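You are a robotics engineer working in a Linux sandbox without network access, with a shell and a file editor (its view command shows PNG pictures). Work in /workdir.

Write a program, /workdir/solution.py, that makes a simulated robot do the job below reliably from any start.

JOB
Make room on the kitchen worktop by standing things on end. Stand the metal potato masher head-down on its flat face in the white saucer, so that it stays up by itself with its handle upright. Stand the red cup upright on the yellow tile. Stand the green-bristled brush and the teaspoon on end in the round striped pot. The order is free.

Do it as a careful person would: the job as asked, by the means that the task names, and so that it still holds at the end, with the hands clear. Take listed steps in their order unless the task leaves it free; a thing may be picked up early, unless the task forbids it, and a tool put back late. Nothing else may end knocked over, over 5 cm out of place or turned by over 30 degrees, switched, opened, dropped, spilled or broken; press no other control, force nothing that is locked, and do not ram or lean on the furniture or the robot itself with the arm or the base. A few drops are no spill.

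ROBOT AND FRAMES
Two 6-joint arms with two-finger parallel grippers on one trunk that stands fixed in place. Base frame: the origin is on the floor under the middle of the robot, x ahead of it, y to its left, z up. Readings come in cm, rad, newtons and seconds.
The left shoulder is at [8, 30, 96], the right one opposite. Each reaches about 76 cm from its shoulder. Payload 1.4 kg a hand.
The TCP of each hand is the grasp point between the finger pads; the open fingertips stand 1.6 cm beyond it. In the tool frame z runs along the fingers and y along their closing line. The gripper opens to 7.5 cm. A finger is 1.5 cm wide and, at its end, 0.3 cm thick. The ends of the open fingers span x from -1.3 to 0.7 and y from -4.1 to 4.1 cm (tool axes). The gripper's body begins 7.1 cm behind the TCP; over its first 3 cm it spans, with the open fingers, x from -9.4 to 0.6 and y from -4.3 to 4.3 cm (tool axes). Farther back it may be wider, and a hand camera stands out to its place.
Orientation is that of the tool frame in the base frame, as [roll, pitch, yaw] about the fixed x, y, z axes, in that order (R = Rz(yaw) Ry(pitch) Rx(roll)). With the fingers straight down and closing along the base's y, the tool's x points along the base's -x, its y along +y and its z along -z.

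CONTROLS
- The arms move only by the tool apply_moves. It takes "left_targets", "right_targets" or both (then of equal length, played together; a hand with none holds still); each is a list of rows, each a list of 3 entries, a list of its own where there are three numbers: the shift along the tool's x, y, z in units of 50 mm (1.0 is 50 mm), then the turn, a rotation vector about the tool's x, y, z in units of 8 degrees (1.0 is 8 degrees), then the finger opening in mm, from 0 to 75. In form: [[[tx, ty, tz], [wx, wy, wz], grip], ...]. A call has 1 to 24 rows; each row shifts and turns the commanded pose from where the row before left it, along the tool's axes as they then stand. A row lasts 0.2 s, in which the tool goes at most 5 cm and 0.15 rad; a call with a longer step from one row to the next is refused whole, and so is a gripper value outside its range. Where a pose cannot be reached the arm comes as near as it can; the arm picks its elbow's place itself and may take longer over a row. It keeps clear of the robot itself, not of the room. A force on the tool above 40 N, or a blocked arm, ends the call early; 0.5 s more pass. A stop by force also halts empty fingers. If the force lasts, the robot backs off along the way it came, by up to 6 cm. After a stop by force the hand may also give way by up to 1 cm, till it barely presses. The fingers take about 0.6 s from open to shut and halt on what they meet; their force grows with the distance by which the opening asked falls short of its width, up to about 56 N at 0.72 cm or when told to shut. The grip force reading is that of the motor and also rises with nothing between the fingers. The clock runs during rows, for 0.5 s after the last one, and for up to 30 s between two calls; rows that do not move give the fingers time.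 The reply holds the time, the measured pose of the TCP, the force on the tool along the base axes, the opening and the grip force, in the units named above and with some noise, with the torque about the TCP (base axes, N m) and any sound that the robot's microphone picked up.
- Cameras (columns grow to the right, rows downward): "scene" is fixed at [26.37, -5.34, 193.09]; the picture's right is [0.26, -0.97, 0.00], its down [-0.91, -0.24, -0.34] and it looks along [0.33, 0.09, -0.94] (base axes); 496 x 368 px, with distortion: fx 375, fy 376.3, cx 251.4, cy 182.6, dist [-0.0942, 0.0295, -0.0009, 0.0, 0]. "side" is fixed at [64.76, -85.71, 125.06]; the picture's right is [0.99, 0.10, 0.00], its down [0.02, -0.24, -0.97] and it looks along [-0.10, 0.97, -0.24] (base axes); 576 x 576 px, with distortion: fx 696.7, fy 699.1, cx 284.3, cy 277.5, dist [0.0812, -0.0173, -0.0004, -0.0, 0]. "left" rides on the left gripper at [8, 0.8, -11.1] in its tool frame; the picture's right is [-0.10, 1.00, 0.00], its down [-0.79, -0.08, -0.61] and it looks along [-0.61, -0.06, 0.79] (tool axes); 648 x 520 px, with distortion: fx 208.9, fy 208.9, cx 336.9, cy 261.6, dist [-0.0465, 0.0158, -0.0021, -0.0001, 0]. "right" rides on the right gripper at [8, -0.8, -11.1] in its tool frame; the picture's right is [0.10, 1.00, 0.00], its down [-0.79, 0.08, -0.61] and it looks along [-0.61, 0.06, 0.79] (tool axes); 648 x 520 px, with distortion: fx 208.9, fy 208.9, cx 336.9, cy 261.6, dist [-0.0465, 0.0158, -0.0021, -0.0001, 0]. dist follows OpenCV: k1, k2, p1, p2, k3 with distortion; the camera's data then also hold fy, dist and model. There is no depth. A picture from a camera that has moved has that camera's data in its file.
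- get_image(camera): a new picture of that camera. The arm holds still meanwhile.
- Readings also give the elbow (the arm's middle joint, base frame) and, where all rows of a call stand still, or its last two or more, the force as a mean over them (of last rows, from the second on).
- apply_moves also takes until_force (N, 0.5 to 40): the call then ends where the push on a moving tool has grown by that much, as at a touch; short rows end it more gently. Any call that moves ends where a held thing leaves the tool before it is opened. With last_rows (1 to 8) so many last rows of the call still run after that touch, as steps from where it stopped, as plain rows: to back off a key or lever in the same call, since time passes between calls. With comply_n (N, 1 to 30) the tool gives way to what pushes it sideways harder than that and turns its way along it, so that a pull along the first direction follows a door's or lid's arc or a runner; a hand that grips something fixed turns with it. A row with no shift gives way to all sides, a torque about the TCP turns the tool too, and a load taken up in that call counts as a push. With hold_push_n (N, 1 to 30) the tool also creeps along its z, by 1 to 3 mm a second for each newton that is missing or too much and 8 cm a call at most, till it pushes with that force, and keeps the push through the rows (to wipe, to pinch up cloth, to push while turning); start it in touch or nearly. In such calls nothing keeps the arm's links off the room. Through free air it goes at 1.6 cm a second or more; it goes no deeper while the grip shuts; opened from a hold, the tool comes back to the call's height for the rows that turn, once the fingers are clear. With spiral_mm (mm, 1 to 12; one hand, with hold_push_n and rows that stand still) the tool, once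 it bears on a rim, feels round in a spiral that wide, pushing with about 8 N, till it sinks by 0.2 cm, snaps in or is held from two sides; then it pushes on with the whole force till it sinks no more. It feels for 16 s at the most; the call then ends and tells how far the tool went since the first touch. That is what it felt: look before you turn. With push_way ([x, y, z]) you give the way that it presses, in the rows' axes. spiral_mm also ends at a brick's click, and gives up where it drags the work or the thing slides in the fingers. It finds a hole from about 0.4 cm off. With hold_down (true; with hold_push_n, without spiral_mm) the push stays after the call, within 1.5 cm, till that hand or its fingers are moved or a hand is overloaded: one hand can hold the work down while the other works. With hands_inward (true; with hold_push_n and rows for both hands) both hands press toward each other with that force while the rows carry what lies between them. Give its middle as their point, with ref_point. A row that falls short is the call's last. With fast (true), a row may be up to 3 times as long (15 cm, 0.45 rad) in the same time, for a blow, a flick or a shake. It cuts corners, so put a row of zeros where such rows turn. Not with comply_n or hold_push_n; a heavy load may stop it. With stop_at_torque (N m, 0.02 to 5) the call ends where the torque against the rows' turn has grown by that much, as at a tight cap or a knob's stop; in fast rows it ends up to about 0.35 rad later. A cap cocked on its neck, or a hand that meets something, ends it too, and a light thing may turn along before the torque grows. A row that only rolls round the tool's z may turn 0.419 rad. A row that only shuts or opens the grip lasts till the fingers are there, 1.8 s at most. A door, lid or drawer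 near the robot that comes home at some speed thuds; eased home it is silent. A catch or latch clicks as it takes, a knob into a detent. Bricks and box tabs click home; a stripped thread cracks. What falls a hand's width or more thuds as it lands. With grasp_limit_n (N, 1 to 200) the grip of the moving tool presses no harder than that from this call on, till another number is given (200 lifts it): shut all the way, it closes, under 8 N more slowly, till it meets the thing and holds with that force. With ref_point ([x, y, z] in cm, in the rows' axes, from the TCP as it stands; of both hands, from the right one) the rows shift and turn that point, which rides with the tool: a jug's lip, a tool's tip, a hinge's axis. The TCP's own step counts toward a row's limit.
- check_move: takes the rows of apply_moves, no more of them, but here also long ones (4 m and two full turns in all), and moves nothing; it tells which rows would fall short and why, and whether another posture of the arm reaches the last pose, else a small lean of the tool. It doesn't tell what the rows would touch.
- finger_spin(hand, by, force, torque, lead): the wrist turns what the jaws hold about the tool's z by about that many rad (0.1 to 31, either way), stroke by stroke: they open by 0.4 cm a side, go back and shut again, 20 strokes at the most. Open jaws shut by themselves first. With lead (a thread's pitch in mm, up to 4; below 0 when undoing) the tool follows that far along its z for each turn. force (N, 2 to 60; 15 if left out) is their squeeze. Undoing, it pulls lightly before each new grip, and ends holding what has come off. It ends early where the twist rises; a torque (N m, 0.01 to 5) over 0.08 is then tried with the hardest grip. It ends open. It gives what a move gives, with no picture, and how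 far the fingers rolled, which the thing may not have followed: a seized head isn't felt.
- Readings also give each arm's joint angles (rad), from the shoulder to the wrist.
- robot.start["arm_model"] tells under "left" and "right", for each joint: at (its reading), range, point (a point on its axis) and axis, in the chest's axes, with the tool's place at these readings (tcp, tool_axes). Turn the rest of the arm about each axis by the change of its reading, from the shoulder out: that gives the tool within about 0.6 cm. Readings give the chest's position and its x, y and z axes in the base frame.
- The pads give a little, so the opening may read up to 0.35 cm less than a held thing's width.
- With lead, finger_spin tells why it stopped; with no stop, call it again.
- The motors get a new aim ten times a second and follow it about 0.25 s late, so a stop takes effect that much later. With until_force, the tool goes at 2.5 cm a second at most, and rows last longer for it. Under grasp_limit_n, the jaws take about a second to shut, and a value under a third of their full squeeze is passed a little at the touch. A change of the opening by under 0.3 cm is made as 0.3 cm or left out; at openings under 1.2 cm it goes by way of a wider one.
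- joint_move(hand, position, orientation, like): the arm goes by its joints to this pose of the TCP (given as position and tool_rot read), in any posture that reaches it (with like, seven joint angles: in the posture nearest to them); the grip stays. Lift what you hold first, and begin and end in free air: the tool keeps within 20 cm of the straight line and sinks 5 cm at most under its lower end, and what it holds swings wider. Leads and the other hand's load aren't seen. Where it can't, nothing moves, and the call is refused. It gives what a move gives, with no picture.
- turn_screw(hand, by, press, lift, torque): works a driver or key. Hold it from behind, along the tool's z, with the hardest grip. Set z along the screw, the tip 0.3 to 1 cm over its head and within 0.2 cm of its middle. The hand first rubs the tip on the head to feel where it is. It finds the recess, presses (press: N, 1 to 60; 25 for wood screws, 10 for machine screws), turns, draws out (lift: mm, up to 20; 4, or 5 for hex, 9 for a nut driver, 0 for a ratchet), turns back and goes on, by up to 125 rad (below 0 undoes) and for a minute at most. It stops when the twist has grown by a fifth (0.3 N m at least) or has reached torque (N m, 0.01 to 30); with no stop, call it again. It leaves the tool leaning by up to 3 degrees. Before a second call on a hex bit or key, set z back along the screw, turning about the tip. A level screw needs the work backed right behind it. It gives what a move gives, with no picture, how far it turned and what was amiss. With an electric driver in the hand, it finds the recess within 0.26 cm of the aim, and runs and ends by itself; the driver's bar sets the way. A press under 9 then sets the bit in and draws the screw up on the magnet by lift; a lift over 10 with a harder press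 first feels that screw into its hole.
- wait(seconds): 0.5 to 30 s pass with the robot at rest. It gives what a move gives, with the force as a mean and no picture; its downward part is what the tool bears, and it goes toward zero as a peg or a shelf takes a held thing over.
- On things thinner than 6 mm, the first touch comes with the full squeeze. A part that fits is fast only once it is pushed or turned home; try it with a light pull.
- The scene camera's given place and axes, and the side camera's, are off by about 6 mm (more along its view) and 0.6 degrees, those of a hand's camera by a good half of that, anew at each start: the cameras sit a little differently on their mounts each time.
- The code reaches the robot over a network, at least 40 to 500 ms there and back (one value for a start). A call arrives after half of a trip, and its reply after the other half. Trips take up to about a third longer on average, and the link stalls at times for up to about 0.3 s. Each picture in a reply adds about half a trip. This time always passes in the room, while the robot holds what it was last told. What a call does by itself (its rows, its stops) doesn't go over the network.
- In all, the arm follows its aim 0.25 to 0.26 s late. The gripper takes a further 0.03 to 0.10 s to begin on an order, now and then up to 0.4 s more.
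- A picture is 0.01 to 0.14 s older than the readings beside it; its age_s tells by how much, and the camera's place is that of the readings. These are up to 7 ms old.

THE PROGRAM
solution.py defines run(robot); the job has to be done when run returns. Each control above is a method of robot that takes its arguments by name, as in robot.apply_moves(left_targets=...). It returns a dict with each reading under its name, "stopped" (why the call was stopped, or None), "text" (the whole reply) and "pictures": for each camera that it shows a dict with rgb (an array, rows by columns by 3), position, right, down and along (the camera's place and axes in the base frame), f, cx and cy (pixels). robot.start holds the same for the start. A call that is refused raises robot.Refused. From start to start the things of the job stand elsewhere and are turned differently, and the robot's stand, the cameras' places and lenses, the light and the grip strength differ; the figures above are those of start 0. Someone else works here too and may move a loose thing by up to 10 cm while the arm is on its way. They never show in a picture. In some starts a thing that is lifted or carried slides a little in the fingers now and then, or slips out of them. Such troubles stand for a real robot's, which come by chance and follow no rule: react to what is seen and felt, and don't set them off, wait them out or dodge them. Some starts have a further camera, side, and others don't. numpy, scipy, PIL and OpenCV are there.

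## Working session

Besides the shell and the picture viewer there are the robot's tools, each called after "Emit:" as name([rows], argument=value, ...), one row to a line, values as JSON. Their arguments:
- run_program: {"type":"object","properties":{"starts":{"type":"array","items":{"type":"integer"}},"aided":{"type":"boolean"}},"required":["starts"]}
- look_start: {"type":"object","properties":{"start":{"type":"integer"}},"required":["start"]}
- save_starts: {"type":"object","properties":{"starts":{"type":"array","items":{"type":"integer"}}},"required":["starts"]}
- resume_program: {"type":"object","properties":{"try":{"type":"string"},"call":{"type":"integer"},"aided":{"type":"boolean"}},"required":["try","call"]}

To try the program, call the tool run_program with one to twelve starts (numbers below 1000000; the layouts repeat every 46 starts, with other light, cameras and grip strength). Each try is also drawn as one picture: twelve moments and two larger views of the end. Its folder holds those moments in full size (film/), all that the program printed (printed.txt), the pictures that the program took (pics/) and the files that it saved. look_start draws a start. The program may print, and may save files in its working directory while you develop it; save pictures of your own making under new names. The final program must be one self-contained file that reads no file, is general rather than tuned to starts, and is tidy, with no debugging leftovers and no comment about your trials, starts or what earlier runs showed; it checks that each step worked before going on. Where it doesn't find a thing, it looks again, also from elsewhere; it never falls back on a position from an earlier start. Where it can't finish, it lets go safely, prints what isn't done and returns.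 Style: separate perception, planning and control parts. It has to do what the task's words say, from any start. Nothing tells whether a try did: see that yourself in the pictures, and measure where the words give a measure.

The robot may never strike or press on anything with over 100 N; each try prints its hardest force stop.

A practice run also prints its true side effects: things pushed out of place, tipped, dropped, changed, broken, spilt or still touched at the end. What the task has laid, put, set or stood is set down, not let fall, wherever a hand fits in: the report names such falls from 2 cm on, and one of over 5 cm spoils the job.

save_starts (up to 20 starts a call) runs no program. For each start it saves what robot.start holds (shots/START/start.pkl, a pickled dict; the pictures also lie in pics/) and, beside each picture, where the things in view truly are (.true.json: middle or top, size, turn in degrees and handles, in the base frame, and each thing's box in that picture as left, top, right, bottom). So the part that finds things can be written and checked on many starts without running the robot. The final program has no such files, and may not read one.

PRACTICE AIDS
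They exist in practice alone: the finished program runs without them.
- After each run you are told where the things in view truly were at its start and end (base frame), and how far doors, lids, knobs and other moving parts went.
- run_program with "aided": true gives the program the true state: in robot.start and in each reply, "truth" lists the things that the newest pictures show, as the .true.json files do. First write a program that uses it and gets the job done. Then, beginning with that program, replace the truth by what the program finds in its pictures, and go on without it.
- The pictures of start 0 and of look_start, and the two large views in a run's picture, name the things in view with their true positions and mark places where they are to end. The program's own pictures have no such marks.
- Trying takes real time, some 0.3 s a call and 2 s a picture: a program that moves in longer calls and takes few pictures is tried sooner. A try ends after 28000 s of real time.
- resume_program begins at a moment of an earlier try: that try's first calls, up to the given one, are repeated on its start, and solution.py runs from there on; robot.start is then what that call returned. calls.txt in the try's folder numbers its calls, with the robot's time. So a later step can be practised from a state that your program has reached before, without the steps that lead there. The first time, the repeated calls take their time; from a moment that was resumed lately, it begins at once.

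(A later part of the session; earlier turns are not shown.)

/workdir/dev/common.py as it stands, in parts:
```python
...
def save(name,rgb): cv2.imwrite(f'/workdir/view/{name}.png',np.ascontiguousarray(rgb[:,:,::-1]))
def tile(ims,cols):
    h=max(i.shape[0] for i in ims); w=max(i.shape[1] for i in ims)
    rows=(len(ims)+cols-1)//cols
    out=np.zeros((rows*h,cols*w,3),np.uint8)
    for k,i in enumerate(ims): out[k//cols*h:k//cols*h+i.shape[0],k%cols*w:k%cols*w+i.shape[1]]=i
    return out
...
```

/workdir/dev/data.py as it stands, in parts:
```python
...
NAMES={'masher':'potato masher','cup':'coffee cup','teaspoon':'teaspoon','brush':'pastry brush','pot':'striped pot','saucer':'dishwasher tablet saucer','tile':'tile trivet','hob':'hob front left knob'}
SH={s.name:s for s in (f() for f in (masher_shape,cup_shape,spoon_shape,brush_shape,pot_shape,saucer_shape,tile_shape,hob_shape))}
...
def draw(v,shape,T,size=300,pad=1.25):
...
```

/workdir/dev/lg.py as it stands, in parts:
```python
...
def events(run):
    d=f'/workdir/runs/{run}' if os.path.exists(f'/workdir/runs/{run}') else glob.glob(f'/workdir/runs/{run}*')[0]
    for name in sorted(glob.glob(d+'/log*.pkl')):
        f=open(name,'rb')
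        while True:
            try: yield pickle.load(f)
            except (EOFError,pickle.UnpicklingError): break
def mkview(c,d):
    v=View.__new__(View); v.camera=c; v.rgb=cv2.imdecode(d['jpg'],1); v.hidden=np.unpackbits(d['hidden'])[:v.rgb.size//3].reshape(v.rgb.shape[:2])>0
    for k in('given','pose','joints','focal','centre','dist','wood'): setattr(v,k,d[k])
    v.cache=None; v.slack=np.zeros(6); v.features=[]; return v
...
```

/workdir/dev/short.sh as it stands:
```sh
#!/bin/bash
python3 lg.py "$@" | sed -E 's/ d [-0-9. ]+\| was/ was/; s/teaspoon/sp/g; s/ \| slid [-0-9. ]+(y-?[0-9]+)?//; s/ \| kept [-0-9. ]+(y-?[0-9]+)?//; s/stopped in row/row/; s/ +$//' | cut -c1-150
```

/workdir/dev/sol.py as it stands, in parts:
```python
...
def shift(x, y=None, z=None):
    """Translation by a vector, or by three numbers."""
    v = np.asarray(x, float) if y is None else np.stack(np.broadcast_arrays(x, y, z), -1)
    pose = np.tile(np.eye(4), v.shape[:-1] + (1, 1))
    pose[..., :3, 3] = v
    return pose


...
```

Emit:
run_program(starts=[92,93,99,114,115,136], aided=true)

```text
start 92: the program ran to its end; ended at 384 s after 225 calls; force stops 0; side effects: none; picture: runs/012_start92/film.png
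truly, at the start (base frame, cm): potato masher middle [62.0, -7.8, 104.5], turned 0.0 degrees; dishwasher tablet saucer middle [75.0, 13.0, 91.8], turned -90.0 degrees; coffee cup middle [43.4, -25.0, 94.0], turned 106.0 degrees; tile trivet middle [71.6, -21.7, 91.6], turned 136.0 degrees; pastry brush middle [48.6, 17.7, 91.6], turned 10.0 degrees; striped pot middle [47.8, -11.6, 96.9], turned -90.0 degrees; teaspoon middle [50.7, 5.2, 91.7], turned 171.0 degrees; oven temperature dial middle [34.5, 37.1, 80.6], turned to 0.0 degrees (shut 0.0, open 260.0); dishwasher start button middle [38.0, -30.1, 77.1], slid to -0.0 (shut 0.0, open 0.2); hob front left knob middle [50.3, 29.6, 93.0], turned to 0.0 degrees (shut 0.0, open 160.0); dishwasher power button middle [38.0, 3.9, 77.1], slid to -0.0 (shut 0.0, open 0.2); dishwasher program dial middle [37.1, -2.1, 77.7], turned to 0.0 degrees (shut 0.0, open 240.0); hob back left knob middle [62.3, 29.6, 93.0], turned to 0.0 degrees (shut 0.0, open 160.0); oven mode dial middle [34.5, 71.1, 80.6], turned to 0.0 degrees (shut 0.0, open 270.0); hob back right knob middle [74.3, 29.6, 93.0], turned to 0.0 degrees (shut 0.0, open 160.0); oven door middle [37.4, 54.1, 52.0], turned to -0.0 degrees (shut 0.0, open 88.0)
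truly, at the end (base frame, cm): potato masher middle [74.9, 12.8, 105.0], turned -1.0 degrees; dishwasher tablet saucer middle [75.0, 13.0, 91.8], turned -90.0 degrees; coffee cup middle [72.6, -19.7, 95.2], turned 59.0 degrees; tile trivet middle [71.6, -21.7, 91.6], turned 136.0 degrees; pastry brush middle [49.0, -12.8, 101.5], turned -43.0 degrees; striped pot middle [47.8, -11.6, 96.9], turned -90.0 degrees; teaspoon middle [49.3, -12.8, 98.3], turned 119.0 degrees; hob front left knob middle [50.3, 29.6, 93.0], turned to 0.0 degrees (shut 0.0, open 160.0); oven temperature dial middle [34.5, 37.1, 80.6], turned to 0.0 degrees (shut 0.0, open 260.0); hob back left knob middle [62.3, 29.6, 93.0], turned to 0.0 degrees (shut 0.0, open 160.0)
truly, parts that move: oven temperature dial turns from 0 (shut) to 260 (open) degrees: 0 at the start, 0 to 0 on the way, 0 at the end; dishwasher start button slides from 0 (shut) to 2 (open) mm: -0 at the start, -0 to -0 on the way, -0 at the end; hob front left knob turns from 0 (shut) to 160 (open) degrees: 0 at the start, 0 to 0 on the way, 0 at the end; dishwasher power button slides from 0 (shut) to 2 (open) mm: -0 at the start, -0 to -0 on the way, -0 at the end; dishwasher program dial turns from 0 (shut) to 240 (open) degrees: 0 at the start, 0 to 0 on the way, 0 at the end; hob back left knob turns from 0 (shut) to 160 (open) degrees: 0 at the start, 0 to 0 on the way, 0 at the end; oven mode dial turns from 0 (shut) to 270 (open) degrees: 0 at the start, 0 to 0 on the way, 0 at the end; hob back right knob turns from 0 (shut) to 160 (open) degrees: 0 at the start, 0 to 0 on the way, 0 at the end
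Setback: the left hand does not get to where it should.
All four things stand in their places.
cpu 24 MB 633 wall 641

start 93: the program ran to its end; ended at 429 s after 218 calls; force stops 0; side effects: none; picture: runs/012_start93/film.png
truly, at the start (base frame, cm): potato masher middle [62.0, 7.2, 104.5], turned 0.0 degrees; dishwasher tablet saucer middle [75.0, 28.0, 91.8], turned -90.0 degrees; coffee cup middle [53.2, -15.6, 94.0], turned -173.0 degrees; tile trivet middle [74.1, 6.0, 91.6], turned 87.0 degrees; pastry brush middle [51.0, 22.0, 91.6], turned -90.0 degrees; striped pot middle [47.8, 3.4, 96.9], turned -90.0 degrees; teaspoon middle [44.6, 22.0, 91.7], turned 82.0 degrees; dishwasher power button middle [38.0, 18.9, 77.1], slid to -0.0 (shut 0.0, open 0.2); dishwasher start button middle [38.0, -15.1, 77.1], slid to -0.0 (shut 0.0, open 0.2); dishwasher program dial middle [37.1, 12.9, 77.7], turned to 0.0 degrees (shut 0.0, open 240.0); oven temperature dial middle [34.5, 52.1, 80.6], turned to 0.0 degrees (shut 0.0, open 260.0); hob front left knob middle [50.3, 44.6, 93.0], turned to 0.0 degrees (shut 0.0, open 160.0); hob back left knob middle [62.3, 44.6, 93.0], turned to 0.0 degrees (shut 0.0, open 160.0)
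truly, at the end (base frame, cm): potato masher middle [74.8, 27.7, 105.0], turned -2.0 degrees; dishwasher tablet saucer middle [75.0, 28.0, 91.8], turned -90.0 degrees; coffee cup middle [72.0, 4.8, 95.2], turned -155.0 degrees; tile trivet middle [74.1, 6.0, 91.6], turned 87.0 degrees; pastry brush middle [47.2, 2.5, 101.7], turned -10.0 degrees; striped pot middle [47.8, 3.4, 96.9], turned -90.0 degrees; teaspoon middle [49.1, 1.9, 98.3], turned 120.0 degrees; hob front left knob middle [50.3, 44.6, 93.0], turned to 0.0 degrees (shut 0.0, open 160.0); kettle lid middle [17.2, -75.2, 112.5], turned to -0.0 degrees (shut 0.0, open 82.0); kettle middle [18.7, -72.8, 102.4], turned 60.0 degrees; oven temperature dial middle [34.5, 52.1, 80.6], turned to 0.0 degrees (shut 0.0, open 260.0); kettle switch middle [28.2, -75.6, 94.8], turned to 0.0 degrees (shut 0.0, open 14.0); kettle base middle [17.1, -75.6, 92.1], turned 60.0 degrees; hob back left knob middle [62.3, 44.6, 93.0], turned to 0.0 degrees (shut 0.0, open 160.0)
truly, parts that move: dishwasher power button slides from 0 (shut) to 2 (open) mm: -0 at the start, -0 to -0 on the way, -0 at the end; dishwasher start button slides from 0 (shut) to 2 (open) mm: -0 at the start, -0 to -0 on the way, -0 at the end; dishwasher program dial turns from 0 (shut) to 240 (open) degrees: 0 at the start, 0 to 0 on the way, 0 at the end; oven temperature dial turns from 0 (shut) to 260 (open) degrees: 0 at the start, 0 to 0 on the way, 0 at the end; hob front left knob turns from 0 (shut) to 160 (open) degrees: 0 at the start, 0 to 0 on the way, 0 at the end; hob back left knob turns from 0 (shut) to 160 (open) degrees: 0 at the start, 0 to 0 on the way, 0 at the end; kettle lid turns from 0 (shut) to 82 (open) degrees: -0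 at the start, -0 to -0 on the way, -0 at the end; kettle switch turns from 0 (shut) to 14 (open) degrees: 0 at the start, 0 to 0 on the way, 0 at the end
All four things stand in their places.
cpu 25 MB 613 wall 708

start 99: the program ran to its end; ended at 419 s after 247 calls; force stops 0; side effects: teaspoon on the floor; picture: runs/012_start99/film.png
truly, at the start (base frame, cm): potato masher middle [62.0, -2.8, 104.5], turned 0.0 degrees; dishwasher tablet saucer middle [75.0, 18.0, 91.8], turned -90.0 degrees; coffee cup middle [49.1, -20.7, 94.0], turned -116.0 degrees; tile trivet middle [66.5, -15.3, 91.6], turned 43.0 degrees; pastry brush middle [59.4, 12.4, 91.6], turned -70.0 degrees; striped pot middle [47.8, -6.6, 96.9], turned -90.0 degrees; teaspoon middle [45.6, 6.6, 91.7], turned -146.0 degrees; dishwasher start button middle [38.0, -25.1, 77.1], slid to -0.0 (shut 0.0, open 0.2); oven temperature dial middle [34.5, 42.1, 80.6], turned to 0.0 degrees (shut 0.0, open 260.0); hob front left knob middle [50.3, 34.6, 93.0], turned to 0.0 degrees (shut 0.0, open 160.0); dishwasher power button middle [38.0, 8.9, 77.1], slid to -0.0 (shut 0.0, open 0.2); dishwasher program dial middle [37.1, 2.9, 77.7], turned to 0.0 degrees (shut 0.0, open 240.0); hob back left knob middle [62.3, 34.6, 93.0], turned to 0.0 degrees (shut 0.0, open 160.0); hob back right knob middle [74.3, 34.6, 93.0], turned to 0.0 degrees (shut 0.0, open 160.0)
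truly, at the end (base frame, cm): potato masher middle [74.8, 17.8, 105.0], turned -10.0 degrees; dishwasher tablet saucer middle [75.0, 18.0, 91.8], turned -90.0 degrees; coffee cup middle [66.7, -17.0, 95.2], turned -113.0 degrees; tile trivet middle [66.5, -15.3, 91.6], turned 43.0 degrees; pastry brush middle [45.4, -6.5, 101.7], turned -19.0 degrees; striped pot middle [47.8, -6.6, 96.9], turned -90.0 degrees; teaspoon middle [27.2, -29.6, 0.7], turned 97.0 degrees; hob front left knob middle [50.3, 34.6, 93.0], turned to 0.0 degrees (shut 0.0, open 160.0); oven temperature dial middle [34.5, 42.1, 80.6], turned to 0.0 degrees (shut 0.0, open 260.0); kettle lid middle [17.2, -85.2, 112.5], turned to -0.0 degrees (shut 0.0, open 82.0); kettle middle [18.7, -82.8, 102.4], turned 60.0 degrees; hob back left knob middle [62.3, 34.6, 93.0], turned to 0.0 degrees (shut 0.0, open 160.0); kettle switch middle [28.2, -85.6, 94.8], turned to 0.0 degrees (shut 0.0, open 14.0)
truly, parts that move: dishwasher start button slides from 0 (shut) to 2 (open) mm: -0 at the start, -0 to -0 on the way, -0 at the end; oven temperature dial turns from 0 (shut) to 260 (open) degrees: 0 at the start, 0 to 0 on the way, 0 at the end; hob front left knob turns from 0 (shut) to 160 (open) degrees: 0 at the start, 0 to 0 on the way, 0 at the end; dishwasher power button slides from 0 (shut) to 2 (open) mm: -0 at the start, -0 to -0 on the way, -0 at the end; dishwasher program dial turns from 0 (shut) to 240 (open) degrees: 0 at the start, 0 to 0 on the way, 0 at the end; hob back left knob turns from 0 (shut) to 160 (open) degrees: 0 at the start, 0 to 0 on the way, 0 at the end; hob back right knob turns from 0 (shut) to 160 (open) degrees: 0 at the start, 0 to 0 on the way, 0 at the end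; oven mode dial turns from 0 (shut) to 270 (open) degrees: 0 at the start, 0 to 0 on the way, 0 at the end
Setback: the teaspoon or its place has shifted.
Setback: the teaspoon is not to be found.
Not done: teaspoon
cpu 30 MB 629 wall 850

start 114: the program ran to its end; ended at 421 s after 217 calls; force stops 0; side effects: none; picture: runs/012_start114/film.png
truly, at the start (base frame, cm): potato masher middle [62.0, 2.2, 104.5], turned 0.0 degrees; dishwasher tablet saucer middle [75.0, 23.0, 91.8], turned -90.0 degrees; coffee cup middle [45.4, -23.6, 94.0], turned -91.0 degrees; tile trivet middle [69.5, -12.2, 91.6], turned -79.0 degrees; pastry brush middle [62.1, 17.0, 91.6], turned -107.0 degrees; striped pot middle [47.8, -1.6, 96.9], turned -90.0 degrees; teaspoon middle [39.0, 14.1, 91.7], turned 88.0 degrees; dishwasher start button middle [38.0, -20.1, 77.1], slid to -0.0 (shut 0.0, open 0.2); oven temperature dial middle [34.5, 47.1, 80.6], turned to 0.0 degrees (shut 0.0, open 260.0); dishwasher power button middle [38.0, 13.9, 77.1], slid to -0.0 (shut 0.0, open 0.2); hob front left knob middle [50.3, 39.6, 93.0], turned to 0.0 degrees (shut 0.0, open 160.0); dishwasher program dial middle [37.1, 7.9, 77.7], turned to 0.0 degrees (shut 0.0, open 240.0); hob back left knob middle [62.3, 39.6, 93.0], turned to 0.0 degrees (shut 0.0, open 160.0); hob back right knob middle [74.3, 39.6, 93.0], turned to 0.0 degrees (shut 0.0, open 160.0)
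truly, at the end (base frame, cm): potato masher middle [75.3, 22.5, 105.0], turned 0.0 degrees; dishwasher tablet saucer middle [75.0, 23.0, 91.8], turned -90.0 degrees; coffee cup middle [68.1, -13.4, 95.2], turned -143.0 degrees; tile trivet middle [69.5, -12.2, 91.6], turned -79.0 degrees; pastry brush middle [48.0, -0.5, 101.7], turned -75.0 degrees; striped pot middle [47.8, -1.6, 96.9], turned -90.0 degrees; teaspoon middle [48.2, -3.5, 98.3], turned 65.0 degrees; hob front left knob middle [50.3, 39.6, 93.0], turned to 0.0 degrees (shut 0.0, open 160.0); oven temperature dial middle [34.5, 47.1, 80.6], turned to 0.0 degrees (shut 0.0, open 260.0); kettle lid middle [17.2, -80.2, 112.5], turned to -0.0 degrees (shut 0.0, open 82.0); kettle middle [18.7, -77.8, 102.4], turned 60.0 degrees; hob back left knob middle [62.3, 39.6, 93.0], turned to 0.0 degrees (shut 0.0, open 160.0); kettle switch middle [28.2, -80.6, 94.8], turned to 0.0 degrees (shut 0.0, open 14.0); kettle base middle [17.1, -80.6, 92.1], turned 60.0 degrees
truly, parts that move: dishwasher start button slides from 0 (shut) to 2 (open) mm: -0 at the start, -0 to -0 on the way, -0 at the end; oven temperature dial turns from 0 (shut) to 260 (open) degrees: 0 at the start, 0 to 0 on the way, 0 at the end; dishwasher power button slides from 0 (shut) to 2 (open) mm: -0 at the start, -0 to -0 on the way, -0 at the end; hob front left knob turns from 0 (shut) to 160 (open) degrees: 0 at the start, 0 to 0 on the way, 0 at the end; dishwasher program dial turns from 0 (shut) to 240 (open) degrees: 0 at the start, 0 to 0 on the way, 0 at the end; hob back left knob turns from 0 (shut) to 160 (open) degrees: 0 at the start, 0 to 0 on the way, 0 at the end; hob back right knob turns from 0 (shut) to 160 (open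) degrees: 0 at the start, 0 to 0 on the way, 0 at the end; kettle lid turns from 0 (shut) to 82 (open) degrees: -0 at the start, -0 to -0 on the way, -0 at the end
All four things stand in their places.
cpu 22 MB 609 wall 659

start 115: the program ran to its end; ended at 514 s after 271 calls; force stops 0; side effects: none; picture: runs/012_start115/film.png
truly, at the start (base frame, cm): potato masher middle [62.0, 2.2, 104.5], turned 0.0 degrees; dishwasher tablet saucer middle [75.0, 23.0, 91.8], turned -90.0 degrees; coffee cup middle [44.8, -23.8, 94.0], turned -80.0 degrees; tile trivet middle [64.2, -16.5, 91.6], turned -28.0 degrees; pastry brush middle [61.3, 16.7, 91.6], turned -100.0 degrees; striped pot middle [47.8, -1.6, 96.9], turned -90.0 degrees; teaspoon middle [38.8, 14.2, 91.7], turned 86.0 degrees; dishwasher start button middle [38.0, -20.1, 77.1], slid to -0.0 (shut 0.0, open 0.2); oven temperature dial middle [34.5, 47.1, 80.6], turned to 0.0 degrees (shut 0.0, open 260.0); dishwasher power button middle [38.0, 13.9, 77.1], slid to -0.0 (shut 0.0, open 0.2); hob front left knob middle [50.3, 39.6, 93.0], turned to 0.0 degrees (shut 0.0, open 160.0); dishwasher program dial middle [37.1, 7.9, 77.7], turned to 0.0 degrees (shut 0.0, open 240.0); hob back left knob middle [62.3, 39.6, 93.0], turned to 0.0 degrees (shut 0.0, open 160.0); hob back right knob middle [74.3, 39.6, 93.0], turned to 0.0 degrees (shut 0.0, open 160.0)
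truly, at the end (base frame, cm): potato masher middle [75.3, 22.5, 105.0], turned -5.0 degrees; dishwasher tablet saucer middle [75.1, 23.0, 91.8], turned -90.0 degrees; coffee cup middle [63.5, -18.5, 95.2], turned -116.0 degrees; tile trivet middle [64.2, -16.5, 91.6], turned -28.0 degrees; pastry brush middle [45.4, -1.7, 101.7], turned -11.0 degrees; striped pot middle [47.8, -1.6, 96.9], turned -90.0 degrees; teaspoon middle [49.8, -1.1, 98.3], turned -151.0 degrees; hob front left knob middle [50.3, 39.6, 93.0], turned to 0.0 degrees (shut 0.0, open 160.0); oven temperature dial middle [34.5, 47.1, 80.6], turned to 0.0 degrees (shut 0.0, open 260.0); kettle middle [18.7, -77.8, 102.4], turned 60.0 degrees; kettle lid middle [17.2, -80.2, 112.5], turned to -0.0 degrees (shut 0.0, open 82.0); kettle switch middle [28.2, -80.6, 94.8], turned to 0.0 degrees (shut 0.0, open 14.0); hob back left knob middle [62.3, 39.6, 93.0], turned to 0.0 degrees (shut 0.0, open 160.0); kettle base middle [17.1, -80.6, 92.1], turned 60.0 degrees
truly, parts that move: dishwasher start button slides from 0 (shut) to 2 (open) mm: -0 at the start, -0 to -0 on the way, -0 at the end; oven temperature dial turns from 0 (shut) to 260 (open) degrees: 0 at the start, 0 to 0 on the way, 0 at the end; dishwasher power button slides from 0 (shut) to 2 (open) mm: -0 at the start, -0 to -0 on the way, -0 at the end; hob front left knob turns from 0 (shut) to 160 (open) degrees: 0 at the start, 0 to 0 on the way, 0 at the end; dishwasher program dial turns from 0 (shut) to 240 (open) degrees: 0 at the start, 0 to 0 on the way, 0 at the end; hob back left knob turns from 0 (shut) to 160 (open) degrees: 0 at the start, 0 to 0 on the way, 0 at the end; hob back right knob turns from 0 (shut) to 160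 (open) degrees: 0 at the start, 0 to 0 on the way, 0 at the end; kettle lid turns from 0 (shut) to 82 (open) degrees: -0 at the start, -0 to -0 on the way, -0 at the end
Setback: the masher has tipped over.
Setback: the masher or its place has shifted.
Setback: the left arm was stopped: stopped in row 9 (left hand): the held thing left the tool; the commanded pose is now the measured one.
All four things stand in their places.
cpu 27 MB 622 wall 810

start 136: the program ran to its end; ended at 429 s after 211 calls; force stops 0; side effects: none; picture: runs/012_start136/film.png
truly, at the start (base frame, cm): potato masher middle [62.0, -7.8, 104.5], turned 0.0 degrees; dishwasher tablet saucer middle [75.0, 13.0, 91.8], turned -90.0 degrees; coffee cup middle [50.7, -32.7, 94.0], turned -116.0 degrees; tile trivet middle [73.9, -7.6, 91.6], turned 93.0 degrees; pastry brush middle [58.8, 5.8, 91.6], turned -51.0 degrees; striped pot middle [47.8, -11.6, 96.9], turned -90.0 degrees; teaspoon middle [42.6, 17.0, 91.7], turned -56.0 degrees; oven temperature dial middle [34.5, 37.1, 80.6], turned to 0.0 degrees (shut 0.0, open 260.0); dishwasher start button middle [38.0, -30.1, 77.1], slid to -0.0 (shut 0.0, open 0.2); hob front left knob middle [50.3, 29.6, 93.0], turned to 0.0 degrees (shut 0.0, open 160.0); dishwasher power button middle [38.0, 3.9, 77.1], slid to -0.0 (shut 0.0, open 0.2); dishwasher program dial middle [37.1, -2.1, 77.7], turned to 0.0 degrees (shut 0.0, open 240.0); hob back left knob middle [62.3, 29.6, 93.0], turned to 0.0 degrees (shut 0.0, open 160.0); oven mode dial middle [34.5, 71.1, 80.6], turned to 0.0 degrees (shut 0.0, open 270.0); hob back right knob middle [74.3, 29.6, 93.0], turned to 0.0 degrees (shut 0.0, open 160.0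); oven door middle [37.4, 54.1, 52.0], turned to -0.0 degrees (shut 0.0, open 88.0)
truly, at the end (base frame, cm): potato masher middle [75.1, 12.9, 105.0], turned -10.0 degrees; dishwasher tablet saucer middle [75.0, 13.0, 91.8], turned -90.0 degrees; coffee cup middle [71.8, -9.5, 95.2], turned -145.0 degrees; tile trivet middle [73.9, -7.6, 91.6], turned 93.0 degrees; pastry brush middle [45.9, -9.9, 101.6], turned 146.0 degrees; striped pot middle [47.8, -11.6, 96.9], turned -90.0 degrees; teaspoon middle [49.7, -12.4, 98.3], turned 162.0 degrees; hob front left knob middle [50.3, 29.6, 93.0], turned to 0.0 degrees (shut 0.0, open 160.0); oven temperature dial middle [34.5, 37.1, 80.6], turned to 0.0 degrees (shut 0.0, open 260.0); oven mode dial middle [34.5, 71.1, 80.6], turned to 0.0 degrees (shut 0.0, open 270.0); hob back left knob middle [62.3, 29.6, 93.0], turned to 0.0 degrees (shut 0.0, open 160.0); kettle lid middle [17.2, -90.2, 112.5], turned to -0.0 degrees (shut 0.0, open 82.0); kettle middle [18.7, -87.8, 102.4], turned 60.0 degrees
truly, parts that move: oven temperature dial turns from 0 (shut) to 260 (open) degrees: 0 at the start, 0 to 0 on the way, 0 at the end; dishwasher start button slides from 0 (shut) to 2 (open) mm: -0 at the start, -0 to -0 on the way, -0 at the end; hob front left knob turns from 0 (shut) to 160 (open) degrees: 0 at the start, 0 to 0 on the way, 0 at the end; dishwasher power button slides from 0 (shut) to 2 (open) mm: -0 at the start, -0 to -0 on the way, -0 at the end; dishwasher program dial turns from 0 (shut) to 240 (open) degrees: 0 at the start, 0 to 0 on the way, 0 at the end; hob back left knob turns from 0 (shut) to 160 (open) degrees: 0 at the start, 0 to 0 on the way, 0 at the end; oven mode dial turns from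 0 (shut) to 270 (open) degrees: 0 at the start, 0 to 0 on the way, 0 at the end; hob back right knob turns from 0 (shut) to 160 (open) degrees: 0 at the start, 0 to 0 on the way, 0 at the end
All four things stand in their places.
cpu 24 MB 624 wall 670
```

```bash
cd /workdir/dev; export OMP_NUM_THREADS=1 OPENBLAS_NUM_THREADS=1; bash short.sh 012_start99 mgc 175 290
```

```text
176 #106 r 47.2 7.7 92.6 lag 0.2 0.0 -0.9 0.2 0.6 -0.4 g30/3.05 F-2 -0 2
178 #107 r 47.2 7.8 92.5 lag 0.0 -0.1 -1.2 0.7 1.1 -0.2 g30/3.02 F-5 -4 3
179 #108 r 47.2 7.8 92.5 lag -0.0 -0.1 -1.5 1.0 1.2 -0.0 g30/3.02 F-6 -5 1
181 #109 r 47.4 7.9 92.6 lag -0.2 -0.2 -1.6 0.9 1.8 -0.2 g0/0.17 F-3 -3 1
181 GRIPPED sp w0.17 err 0.2 0.6 0.3 y-10
183 #110 r 47.1 7.7 94.5 lag 0.1 0.1 0.6 0.0 -0.9 0.4 g0/0.17 F-2 -2 -3
184 #111 r 47.5 8.0 95.2 lag 0.0 0.1 1.0 0.1 -1.2 0.1 g0/0.17 F4 5 0
188 #112 r 41.1 18.0 95.9 lag -0.1 0.2 -0.4 -0.7 0.2 -0.5 g0/0.17 F-3 -3 -1
192 #113 l 49.3 34.9 106.6 lag 0.2 -0.1 -0.2 0.5 -0.6 0.2 g75/7.5 F-4 -2 -3
194 #114 r 41.3 15.2 97.7 lag -0.2 -0.2 0.9 -0.1 -0.8 -0.4 g0/0.17 F1 1 -1
194 pic38 left aspoon->41.2 13.2 97.2 y-86
196 #116 r 41.3 18.2 96.1 lag -0.0 0.2 -0.1 0.2 0.1 -0.1 g0/0.2 F-9 -10 -4
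196 pic39 left aspoon->41.5 16.0 95.5 y-86
196 grasp sp err 0.3 -0.4 -0.4 y-7 q 0.78 0.14 was -0.4 0.2 -0.3 y-10 sc -2.3 3.3 tilt 88/93
196 SETBACK ('the sp or its place has shifted',)
201 #120 l 29.9 47.5 113.6 lag -0.1 0.1 0.0 -0.3 -0.1 -0.3 g75/7.5 F3 0 4
203 #121 r 36.7 13.2 106.6 lag -0.3 -0.2 0.6 0.5 -0.1 0.0 g0/0.17 F4 3 2
207 #122 r 49.4 -25.2 115.7 lag -0.3 -0.3 0.4 0.2 0.6 -0.3 g0/0.2 F8 3 8
210 #123 r 39.9 -27.4 98.4 lag -0.0 0.1 0.2 0.4 0.1 -0.2 g0/0.2 F7 1 2
214 #124 l 30.7 -11.6 107.2 lag -0.4 -0.1 -0.4 0.3 0.4 -0.4 g75/7.5 F2 -1 3
216 #125 l 30.5 -11.5 98.9 lag -0.3 -0.1 -0.7 0.1 0.4 -0.5 g75/7.5 F2 -1 3
217 #126 r 40.4 -26.8 102.1 lag 0.2 0.3 0.1 0.2 -0.3 0.3 g0/0.17 F-4 -2 -2
217 pic42 left aspoon->41.2 -28.5 103.0 y-57
219 #128 r 39.8 -27.0 98.4 lag 0.0 0.1 0.2 0.6 -0.0 -0.1 g0/0.17 F-1 0 -1
219 pic43 left aspoon->40.6 -28.5 99.2 y-56
219 grasp sp err 0.3 -0.0 -0.1 y-10 q 0.68 0.14 was 0.7 -0.6 0.2 y-10 sc -1.3 2.8 tilt 44/85
222 #132 r 40.1 -27.6 98.4 lag 0.1 -0.2 0.3 0.6 0.6 -0.4 g0/0.17 F2 2 -0
224 #133 r 40.2 -27.7 95.6 lag -0.0 -0.2 -0.5 -0.2 0.7 -0.0 g0/0.17 F-0 0 2
224 RELEASE sp at 40.7 -29.4 96.5
225 #134 r 40.2 -27.8 95.4 lag -0.0 -0.1 -0.3 -0.2 0.4 0.1 g27/2.69 F-1 0 1
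228 #135 r 40.0 -27.7 101.6 lag -0.0 0.0 -0.1 -0.2 0.3 0.0 g27/2.69 F-2 -1 -2
228 pic46 right aspoon->27.2 -29.6 0.7 y97
232 #139 r 67.4 -29.5 110.7 lag 0.1 -0.1 -0.8 -0.3 -0.3 0.9 g75/7.5 F0 1 2
237 #141 r 29.7 -47.7 114.2 lag -0.4 -0.0 0.0 0.4 -0.0 0.3 g75/7.5 F2 -3 4
237 PLAN cup right cost 1.7 berth tcp 0.2 -0.1 4.6 z -0.75 0.43 -0.50
238 #142 l 30.3 -11.7 107.6 lag -0.2 0.0 0.9 0.2 -0.5 0.2 g75/7.5 F1 0 -4
243 #143 l 29.7 47.4 113.9 lag -0.3 0.0 0.3 -0.5 0.2 0.1 g75/7.5 F0 -2 -4
246 #144 r 64.9 -15.7 100.4 lag 0.1 0.2 -0.3 0.3 -0.3 -0.1 g75/7.5 F-6 -2 -2
248 #147 r 68.2 -14.6 97.8 lag 0.2 0.2 -0.3 0.4 -0.0 0.1 g75/7.5 F-10 -2 -3
250 #148 r 68.6 -14.6 98.2 lag 0.1 0.1 -0.4 0.2 0.3 0.3 g75/7.5 F-8 -2 -2
252 #150 r 70.7 -13.9 96.8 lag 0.0 -0.2 -0.5 -0.1 0.4 -0.4 g75/7.5 F-9 -2 -2
253 #151 r 70.5 -14.3 96.2 lag 0.0 -0.2 0.3 -0.2 -0.0 -0.2 g75/7.5 F2 1 0
254 #152 r 70.6 -14.1 96.7 lag 0.1 -0.1 0.6 -0.2 -0.6 0.2 g75/7.5 F-2 -0 -2
258 #153 r 70.6 -14.2 97.0 lag 0.1 -0.0 0.4 -0.1 -0.3 0.1 g0/6.38 F4 1 1
258 GRIPPED cup w6.38 err 0.1 -0.0 0.2 y-1
260 #154 r 70.5 -14.2 99.0 lag 0.2 0.0 0.9 -0.2 -1.3 0.0 g0/6.38 F5 0 -1
261 #155 r 70.5 -14.3 100.2 lag 0.4 0.1 1.9 -0.4 -2.9 -0.2 g0/6.38 F-4 0 -3
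263 #156 r 64.3 -15.7 107.5 lag 0.2 0.1 2.7 -0.3 -3.7 -0.0 g0/6.38 F-8 -2 -6
265 #157 r 66.7 -15.3 101.4 lag 0.6 0.0 0.4 -0.4 -1.5 -1.1 g0/6.38 F-2 0 0
265 pic53 right ee cup->66.0 -16.8 99.6 y-114
267 #160 r 66.6 -15.6 99.9 lag 0.4 0.0 0.3 -0.2 -1.0 -0.7 g0/6.38 F-6 -1 -1
269 #161 r 67.1 -15.4 97.0 lag 0.0 -0.0 -0.9 0.1 0.4 0.1 g0/6.38 F-3 0 2
269 RELEASE cup at 67.4 -15.3 92.2
270 #162 r 67.1 -15.4 96.9 lag 0.0 -0.0 -0.8 0.1 0.4 0.1 g75/7.5 F-2 -0 2
273 #163 r 63.0 -18.4 99.6 lag -0.2 -0.2 0.6 -0.3 -0.4 -0.4 g75/7.5 F7 0 1
273 pic55 right ee cup->66.7 -17.0 95.2 y-113
276 #167 r 32.3 -33.4 100.0 lag -0.3 0.2 -0.3 -0.5 -0.0 0.3 g75/7.5 F4 -1 2
280 #169 r 29.3 -47.7 113.5 lag 0.0 0.0 0.1 0.6 0.0 0.3 g75/7.5 F-1 2 -5
284 #171 r 37.7 -41.0 104.8 lag 0.2 0.2 0.0 -0.5 -0.3 -0.3 g75/7.5 F1 1 -0
288 #173 r 29.3 -47.7 114.3 lag -0.1 -0.1 0.2 0.4 -0.9 0.4 g75/7.5 F0 1 -2
```

```bash
cd /workdir/dev; export OMP_NUM_THREADS=1 OPENBLAS_NUM_THREADS=1; bash short.sh 012_start115 gc 60 600; echo; bash short.sh 012_start92 gc 60 600
```

```text
90 PLAN masher left cost 1.5 berth tcp 0.0 0.0 20.0 z -0.91 0.41 0.09
108 GRIPPED masher w0.44 err 0.1 0.2 -0.1 y155
124 pic16 right masher->70.7 22.9 110.1 y-4
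127 pic17 right masher->74.5 22.6 111.8 y-4
127 grasp masher err 0.2 0.3 -0.5 y179 q 1.12 0.37 was 0.0 0.3 -0.2 y180 sc 20.3 32.0 tilt 1/1
134 pic20 right masher->74.5 22.9 107.5 y-2
134 grasp masher err 0.2 0.2 -0.3 y177 q 1.12 0.38 was 0.2 0.1 -0.4 y178 sc 28.7 32.5 tilt 0/1
144 pic22 left masher->75.5 22.5 105.2 y0
144 LEAN (array([-0.04, -0.16,  0.  ]),)
156 pic24 left masher->75.6 21.9 105.3 y-1
156 LEAN (array([-0.05, -0.19,  0.  ]),)
169 pic26 left masher->75.7 21.4 105.3 y0
169 LEAN (array([-0.05, -0.14,  0.  ]),)
174 SETBACK ('the masher has tipped over',)
174 RELEASE masher at 75.2 21.3 92.4
202 PLAN masher left cost 0.2 berth tcp 0.0 0.0 15.5 z 1.00 0.00 -0.09
215 GRIPPED masher w0.44 err -0.9 0.3 -0.2 y-3
231 pic35 right masher->71.5 23.2 110.8 y-4
234 pic36 right masher->75.3 22.6 111.7 y-4
234 grasp masher err 0.2 0.1 -0.7 y-1 q 1.21 0.25 was -0.8 0.1 -0.3 y-0 sc 4.5 26.6 tilt 7/6
234 SETBACK ('the masher or its place has shifted',)
244 pic39 right masher->70.7 23.0 111.4 y-4
246 pic40 right masher->74.5 22.6 112.2 y-4
246 grasp masher err 0.0 0.2 -0.2 y-1 q 1.19 0.34 was 0.3 0.3 -0.7 y-0 sc 19.6 30.7 tilt 2/2
255 pic43 right masher->74.9 22.9 107.0 y-3
255 grasp masher err -0.2 0.0 0.0 y0 q 1.21 0.41 was -0.0 -0.0 -0.2 y-1 sc 30.9 37.6 tilt 0/1
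264 pic45 left masher->75.3 22.5 105.0 y-5
264 LEAN (array([-0.01,  0.  ,  0.  ]),)
264 RELEASE masher at 75.1 23.0 91.6
269 PLAN cup right cost 0.4 berth tcp 0.1 -0.1 3.9 z -0.61 0.35 -0.71
292 GRIPPED cup w6.29 err 0.1 0.3 0.1 y-2
298 pic53 right ee cup->63.5 -18.7 98.4 y-112
305 RELEASE cup at 64.6 -16.4 92.1
309 pic55 right ee cup->63.5 -18.5 95.2 y-116
309 PLAN sp left cost 4.4 berth tcp -5.5 0.1 1.7 z -0.01 -0.07 -1.00
331 GRIPPED sp w0.82 err 0.3 0.1 0.2 y-10
352 pic61 right aspoon->44.8 -1.7 112.1 y-175
355 pic62 right aspoon->48.7 -1.4 112.9 y-162
355 grasp sp err 0.0 0.3 0.2 y-24 q 1.18 0.29 was 0.6 0.3 0.0 y1 sc 4.1 14.8 tilt 5/86
366 pic65 right aspoon->49.3 -1.0 106.1 y-152
366 grasp sp err 0.0 0.2 0.3 y-23 q 0.78 0.32 was -0.1 0.2 0.2 y-18 sc 8.6 11.0 tilt 8/85
374 SINK (np.float64(-0.084513691942945),)
374 RELEASE sp at 49.9 -0.8 98.6
378 pic67 left aspoon->49.8 -1.1 98.3 y-152
378 PLAN brush left cost 7.9 berth tcp -4.5 -0.4 1.6 z 0.40 0.30 -0.86
413 SETBACK ('the left arm was stopped: row 9 (left hand): the held thing left the tool; the commanded pose is now the measured one',)
417 pic73 scene  brush->63.6 16.3 91.6 y-81
425 PLAN brush left cost 6.6 berth tcp -3.6 -0.2 1.5 z 0.55 0.16 -0.82
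444 GRIPPED brush w1.56 err 0.6 -0.4 0.7 y11
478 pic78 right  brush->42.6 -1.2 116.5 y16
481 pic79 right  brush->45.4 -2.0 115.0 y14
481 grasp brush err 0.2 0.3 0.1 y9 q 1.46 0.23 was 0.2 0.1 0.3 y-23 sc 13.1 23.6 tilt 6/97
489 pic82 right  brush->45.7 -2.0 109.8 y-13
489 grasp brush err 0.2 0.5 0.4 y-23 q 1.19 0.32 was 0.0 0.3 0.2 y0 sc 17.2 20.0 tilt 7/98
496 SINK (np.float64(0.12253868940196355),)
496 RELEASE brush at 46.3 -1.9 102.2
500 pic84 left  brush->45.4 -1.7 101.7 y-11

85 PLAN masher left cost 1.6 berth tcp 0.0 0.0 15.5 z -0.87 0.50 0.00
103 GRIPPED masher w0.45 err 0.2 -0.1 -0.1 y149
117 pic16 right masher->70.8 13.0 110.1 y-4
120 pic17 right masher->74.2 12.7 112.1 y-4
120 grasp masher err 0.5 0.1 -0.3 y178 q 1.17 0.36 was 0.3 0.1 -0.3 y180 sc 26.8 32.0 tilt 2/2
126 pic20 right masher->74.6 12.6 106.5 y-2
126 grasp masher err 0.2 -0.1 -0.4 y177 q 1.15 0.37 was 0.3 -0.0 0.3 y178 sc 16.7 31.7 tilt 0/1
132 pic22 left masher->74.9 12.8 105.0 y-1
132 LEAN (array([-0.02, -0.01,  0.  ]),)
132 RELEASE masher at 75.2 12.6 91.7
137 PLAN cup right cost 0.5 berth tcp -0.1 0.1 3.9 z 0.41 -0.71 -0.57
158 GRIPPED cup w6.33 err 0.3 0.1 -0.1 y1
166 pic30 right ee cup->70.9 -19.8 98.4 y60
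170 RELEASE cup at 72.2 -21.1 92.1
174 pic32 right ee cup->72.6 -19.7 95.2 y59
174 PLAN sp right cost 7.3 layby tcp -1.8 -0.0 1.3 z -0.71 0.00 -0.71
194 GRIPPED sp w0.62 err 0.4 -0.1 0.2 y-0
210 pic38 left aspoon->40.2 3.6 97.3 y-105
212 pic39 left aspoon->41.1 5.9 94.8 y-105
212 grasp sp err 0.3 0.4 0.0 y0 q 1.15 0.18 was 0.2 0.2 0.1 y0 sc 4.1 7.3 tilt 88/1
218 RELEASE sp at 41.3 6.3 91.1
223 pic42 right aspoon->41.0 6.0 91.7 y-105
223 PLAN sp left cost 2.8 berth tcp -6.0 -0.1 1.5 z 0.34 0.06 -0.94
251 GRIPPED sp w0.81 err 1.4 -0.4 0.5 y11
273 pic48 right aspoon->46.3 -10.2 112.5 y-22
275 pic49 right aspoon->48.9 -12.2 111.9 y-27
275 grasp sp err 0.3 0.1 0.3 y-2 q 1.60 0.26 was -0.4 0.4 0.6 y-43 sc 6.5 17.6 tilt 8/101
282 SETBACK ('the left hand does not get to where it should',)
294 pic52 right aspoon->46.1 -8.3 113.2 y-54
297 pic53 right aspoon->48.2 -11.2 112.0 y-56
297 grasp sp err 0.2 -0.1 0.5 y-0 q 1.65 0.23 was 0.1 -0.1 0.3 y-3 sc 5.8 14.7 tilt 7/99
303 pic56 right aspoon->48.0 -11.5 106.0 y-59
303 grasp sp err 0.4 0.1 0.5 y-12 q 1.05 0.22 was 0.3 0.2 0.7 y-0 sc 3.6 8.9 tilt 6/98
311 SINK (np.float64(-0.025424649819782985),)
311 RELEASE sp at 48.8 -12.2 98.7
315 pic58 left aspoon->49.5 -12.7 98.3 y140
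315 PLAN brush left cost 4.8 berth tcp 2.0 0.1 1.7 z 0.17 -0.07 -0.98
336 GRIPPED brush w2.41 err 0.7 0.1 0.2 y-0
352 pic64 right  brush->44.7 -8.8 114.3 y-50
354 pic65 right  brush->47.5 -11.3 114.8 y-51
354 grasp brush err 0.3 -0.1 0.5 y-10 q 1.44 0.30 was 0.4 -0.1 0.7 y5 sc 23.4 26.6 tilt 6/84
360 pic68 right  brush->47.9 -11.4 109.5 y-33
360 grasp brush err 0.2 -0.2 -0.2 y-4 q 1.13 0.31 was 0.1 -0.2 0.5 y-9 sc 19.6 22.5 tilt 6/84
368 SINK (np.float64(-0.06890014052054028),)
368 RELEASE brush at 48.3 -11.9 101.9
372 pic70 left  brush->49.0 -12.8 101.5 y-43
```

```bash
cd /workdir/dev; export OMP_NUM_THREADS=1 OPENBLAS_NUM_THREADS=1; bash short.sh 012_start115 mc 134 180; echo; bash short.sh 012_start92 mc 272 286; echo;  bash short.sh 012_start115 mc 400 417; cat > t.py <<'E'
from lg import *
ims=[];t=0
for kind,cpu,a in events('012_start115'):
    if kind=='move': t=a[3]['time']
    if kind=='picture' and 133<t<200 and a[0]!='scene':
        e=[e for e in a[2] if e['name']==NAMES['masher']]
        if not e: continue
        print(t,a[0],{k:e[0].get(k) for k in('centre','tilt','yaw')})
        v=mkview(a[0],a[1]); v.hidden[:]=False
        if t<175:
            im=draw(v,SH['masher'],shift(75,23,91.45),size=380,pad=1.1); ims.append(im)
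save('gv',tile(ims,4))
E
python3 t.py
```

```text
134 #64 l 74.5 23.1 113.8 lag -0.4 -0.1 3.0 -0.3 -3.3 0.1 g0/0.44 F-2 -0 -4
134 pic20 right masher->74.5 22.9 107.5 y-2
137 #67 l 74.4 22.8 114.1 lag -0.2 -0.3 1.9 -0.3 -2.6 -0.2 g0/0.44 F-4 1 -3
139 #68 l 74.4 22.8 114.0 lag -0.0 -0.3 0.7 -0.1 -1.6 -0.2 g0/0.44 F3 0 2
140 #69 l 74.4 22.8 111.6 lag 0.2 -0.2 -0.2 0.1 -0.6 -0.0 g0/0.44 F4 -1 1
144 #70 l 74.4 22.8 112.0 lag 0.2 -0.2 -0.6 0.2 0.5 0.2 g50/5.03 F-2 1 0
144 pic22 left masher->75.5 22.5 105.2 y0
144 LEAN (array([-0.04, -0.16,  0.  ]),)
148 #73 l 74.4 22.8 111.9 lag 0.2 -0.2 -0.6 0.3 0.4 0.1 g0/0.41 F0 -0 1
150 #74 l 74.4 22.2 112.7 lag -0.1 -0.1 1.9 -0.2 -2.0 -0.0 g0/0.41 F-10 3 -4
152 #75 l 74.4 22.3 114.2 lag -0.4 -0.2 2.8 -0.3 -3.8 -0.2 g0/0.41 F4 0 -2
154 #76 l 74.3 22.4 112.1 lag -0.2 -0.3 0.8 0.2 -1.6 0.3 g0/0.41 F6 -2 2
156 #77 l 74.2 22.2 112.5 lag -0.1 -0.2 0.4 0.3 -0.6 0.3 g50/5.03 F-0 0 -1
156 pic24 left masher->75.6 21.9 105.3 y-1
156 LEAN (array([-0.05, -0.19,  0.  ]),)
160 #80 l 74.2 22.3 112.5 lag -0.1 -0.2 0.4 0.2 -0.6 0.3 g0/0.41 F0 1 0
162 #81 l 74.2 21.7 113.5 lag -0.2 -0.2 1.6 -0.1 -2.1 -0.1 g0/0.41 F4 1 -1
164 #82 l 74.2 21.8 113.9 lag -0.3 -0.2 2.5 -0.3 -3.6 -0.6 g0/0.41 F0 0 -3
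166 #83 l 74.2 21.7 112.6 lag -0.0 -0.3 -0.3 0.2 -0.0 -0.2 g0/0.41 F4 -0 2
169 #84 l 74.2 21.6 112.5 lag -0.0 -0.2 -0.2 0.3 0.2 0.0 g50/5.0 F1 0 -0
169 pic26 left masher->75.7 21.4 105.3 y0
169 LEAN (array([-0.05, -0.14,  0.  ]),)
174 #87 l 74.2 21.5 112.5 lag -0.0 -0.1 -0.3 0.2 0.2 0.2 g0/0.0 F2 1 0
174 SETBACK ('the masher has tipped over',)
174 RELEASE masher at 75.2 21.3 92.4
176 #88 l 74.1 21.5 112.4 lag 0.0 -0.1 -0.1 0.2 0.1 0.2 g27/2.69 F2 -1 1
178 #89 l 68.3 21.5 111.7 lag -0.3 0.0 0.6 0.0 -0.8 0.3 g27/2.69 F1 1 1

273 #154 l 44.6 -9.4 119.0 lag -0.2 0.0 0.9 0.1 -1.1 -1.1 g0/0.81 F5 -7 6
273 pic48 right aspoon->46.3 -10.2 112.5 y-22
275 #156 l 47.5 -11.1 118.3 lag 0.4 -0.1 -0.2 -0.1 0.3 -0.3 g0/0.81 F-4 5 -6
275 pic49 right aspoon->48.9 -12.2 111.9 y-27
278 #160 l 47.0 -10.2 116.8 lag 0.1 0.1 0.3 0.1 -0.4 -0.6 g0/0.81 F-3 2 -4
280 #161 l 47.0 -10.2 116.5 lag 0.0 0.1 0.6 0.1 -0.8 -0.5 g0/0.81 F4 -4 3
281 #162 l 46.8 -10.1 116.9 lag 0.0 0.1 0.8 -0.0 -1.0 -0.3 g0/0.81 F-0 0 -4
282 #163 l 46.5 -9.8 117.4 lag -0.1 0.1 1.0 -0.0 -1.4 -0.4 g0/0.81 F-2 2 -4
282 SETBACK ('the left hand does not get to where it should',)
286 #164 r 30.3 -46.2 112.4 lag -0.2 -0.1 0.5 0.4 -0.3 0.6 g75/7.5 F1 0 -2

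401 #217 l 61.3 21.5 93.0 lag 0.2 -0.2 -1.1 -0.5 -0.4 0.0 g52/5.27 F-3 1 3
402 #218 l 61.6 21.3 92.9 lag 0.3 -0.3 -1.0 0.0 -0.3 0.3 g52/5.27 F-11 1 0
404 #219 l 61.9 21.2 93.0 lag -0.3 -0.3 -1.4 -1.6 -1.4 -0.5 g52/5.27 F7 2 4
408 #220 l 62.2 20.9 93.7 lag -0.6 -0.1 -2.1 -2.3 -2.8 -0.9 g0/0.0 F0 0 -0 row 9 (left hand): the held thing left the tool; the commanded pose is now 
410 #221 l 62.1 21.0 93.6 lag 0.1 -0.0 0.1 0.3 0.1 0.1 g52/5.3 F-5 0 -1
413 #222 l 60.5 23.8 98.2 lag -0.0 0.1 1.3 1.1 1.3 0.9 g52/5.3 F-3 -0 -3
413 SETBACK ('the left arm was stopped: row 9 (left hand): the held thing left the tool; the commanded pose is now the measured one',)
417 #223 l 30.3 46.8 113.7 lag -0.0 0.2 -0.2 -0.1 -0.6 -0.2 g75/7.51 F2 -0 4
417 pic73 scene  brush->63.6 16.3 91.6 y-81
134.3 right {'centre': [74.5, 22.9, 107.5], 'tilt': 1, 'yaw': -2.0}
134.3 left {'centre': [74.5, 22.9, 107.5], 'tilt': 1, 'yaw': -2.0}
143.5 left {'centre': [75.5, 22.5, 105.2], 'tilt': 4, 'yaw': 0.0}
143.5 right {'centre': [75.5, 22.5, 105.2], 'tilt': 4, 'yaw': 0.0}
156.3 left {'centre': [75.6, 21.9, 105.3], 'tilt': 5, 'yaw': -1.0}
156.3 right {'centre': [75.6, 21.9, 105.3], 'tilt': 5, 'yaw': -1.0}
169.4 left {'centre': [75.7, 21.4, 105.3], 'tilt': 6, 'yaw': 0.0}
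169.4 right {'centre': [75.7, 21.4, 105.3], 'tilt': 6, 'yaw': 0.0}
178.4 left {'centre': [75.7, 21.4, 105.3], 'tilt': 6, 'yaw': 0.0}
195.7 left {'centre': [75.7, 21.4, 105.3], 'tilt': 6, 'yaw': 0.0}
```

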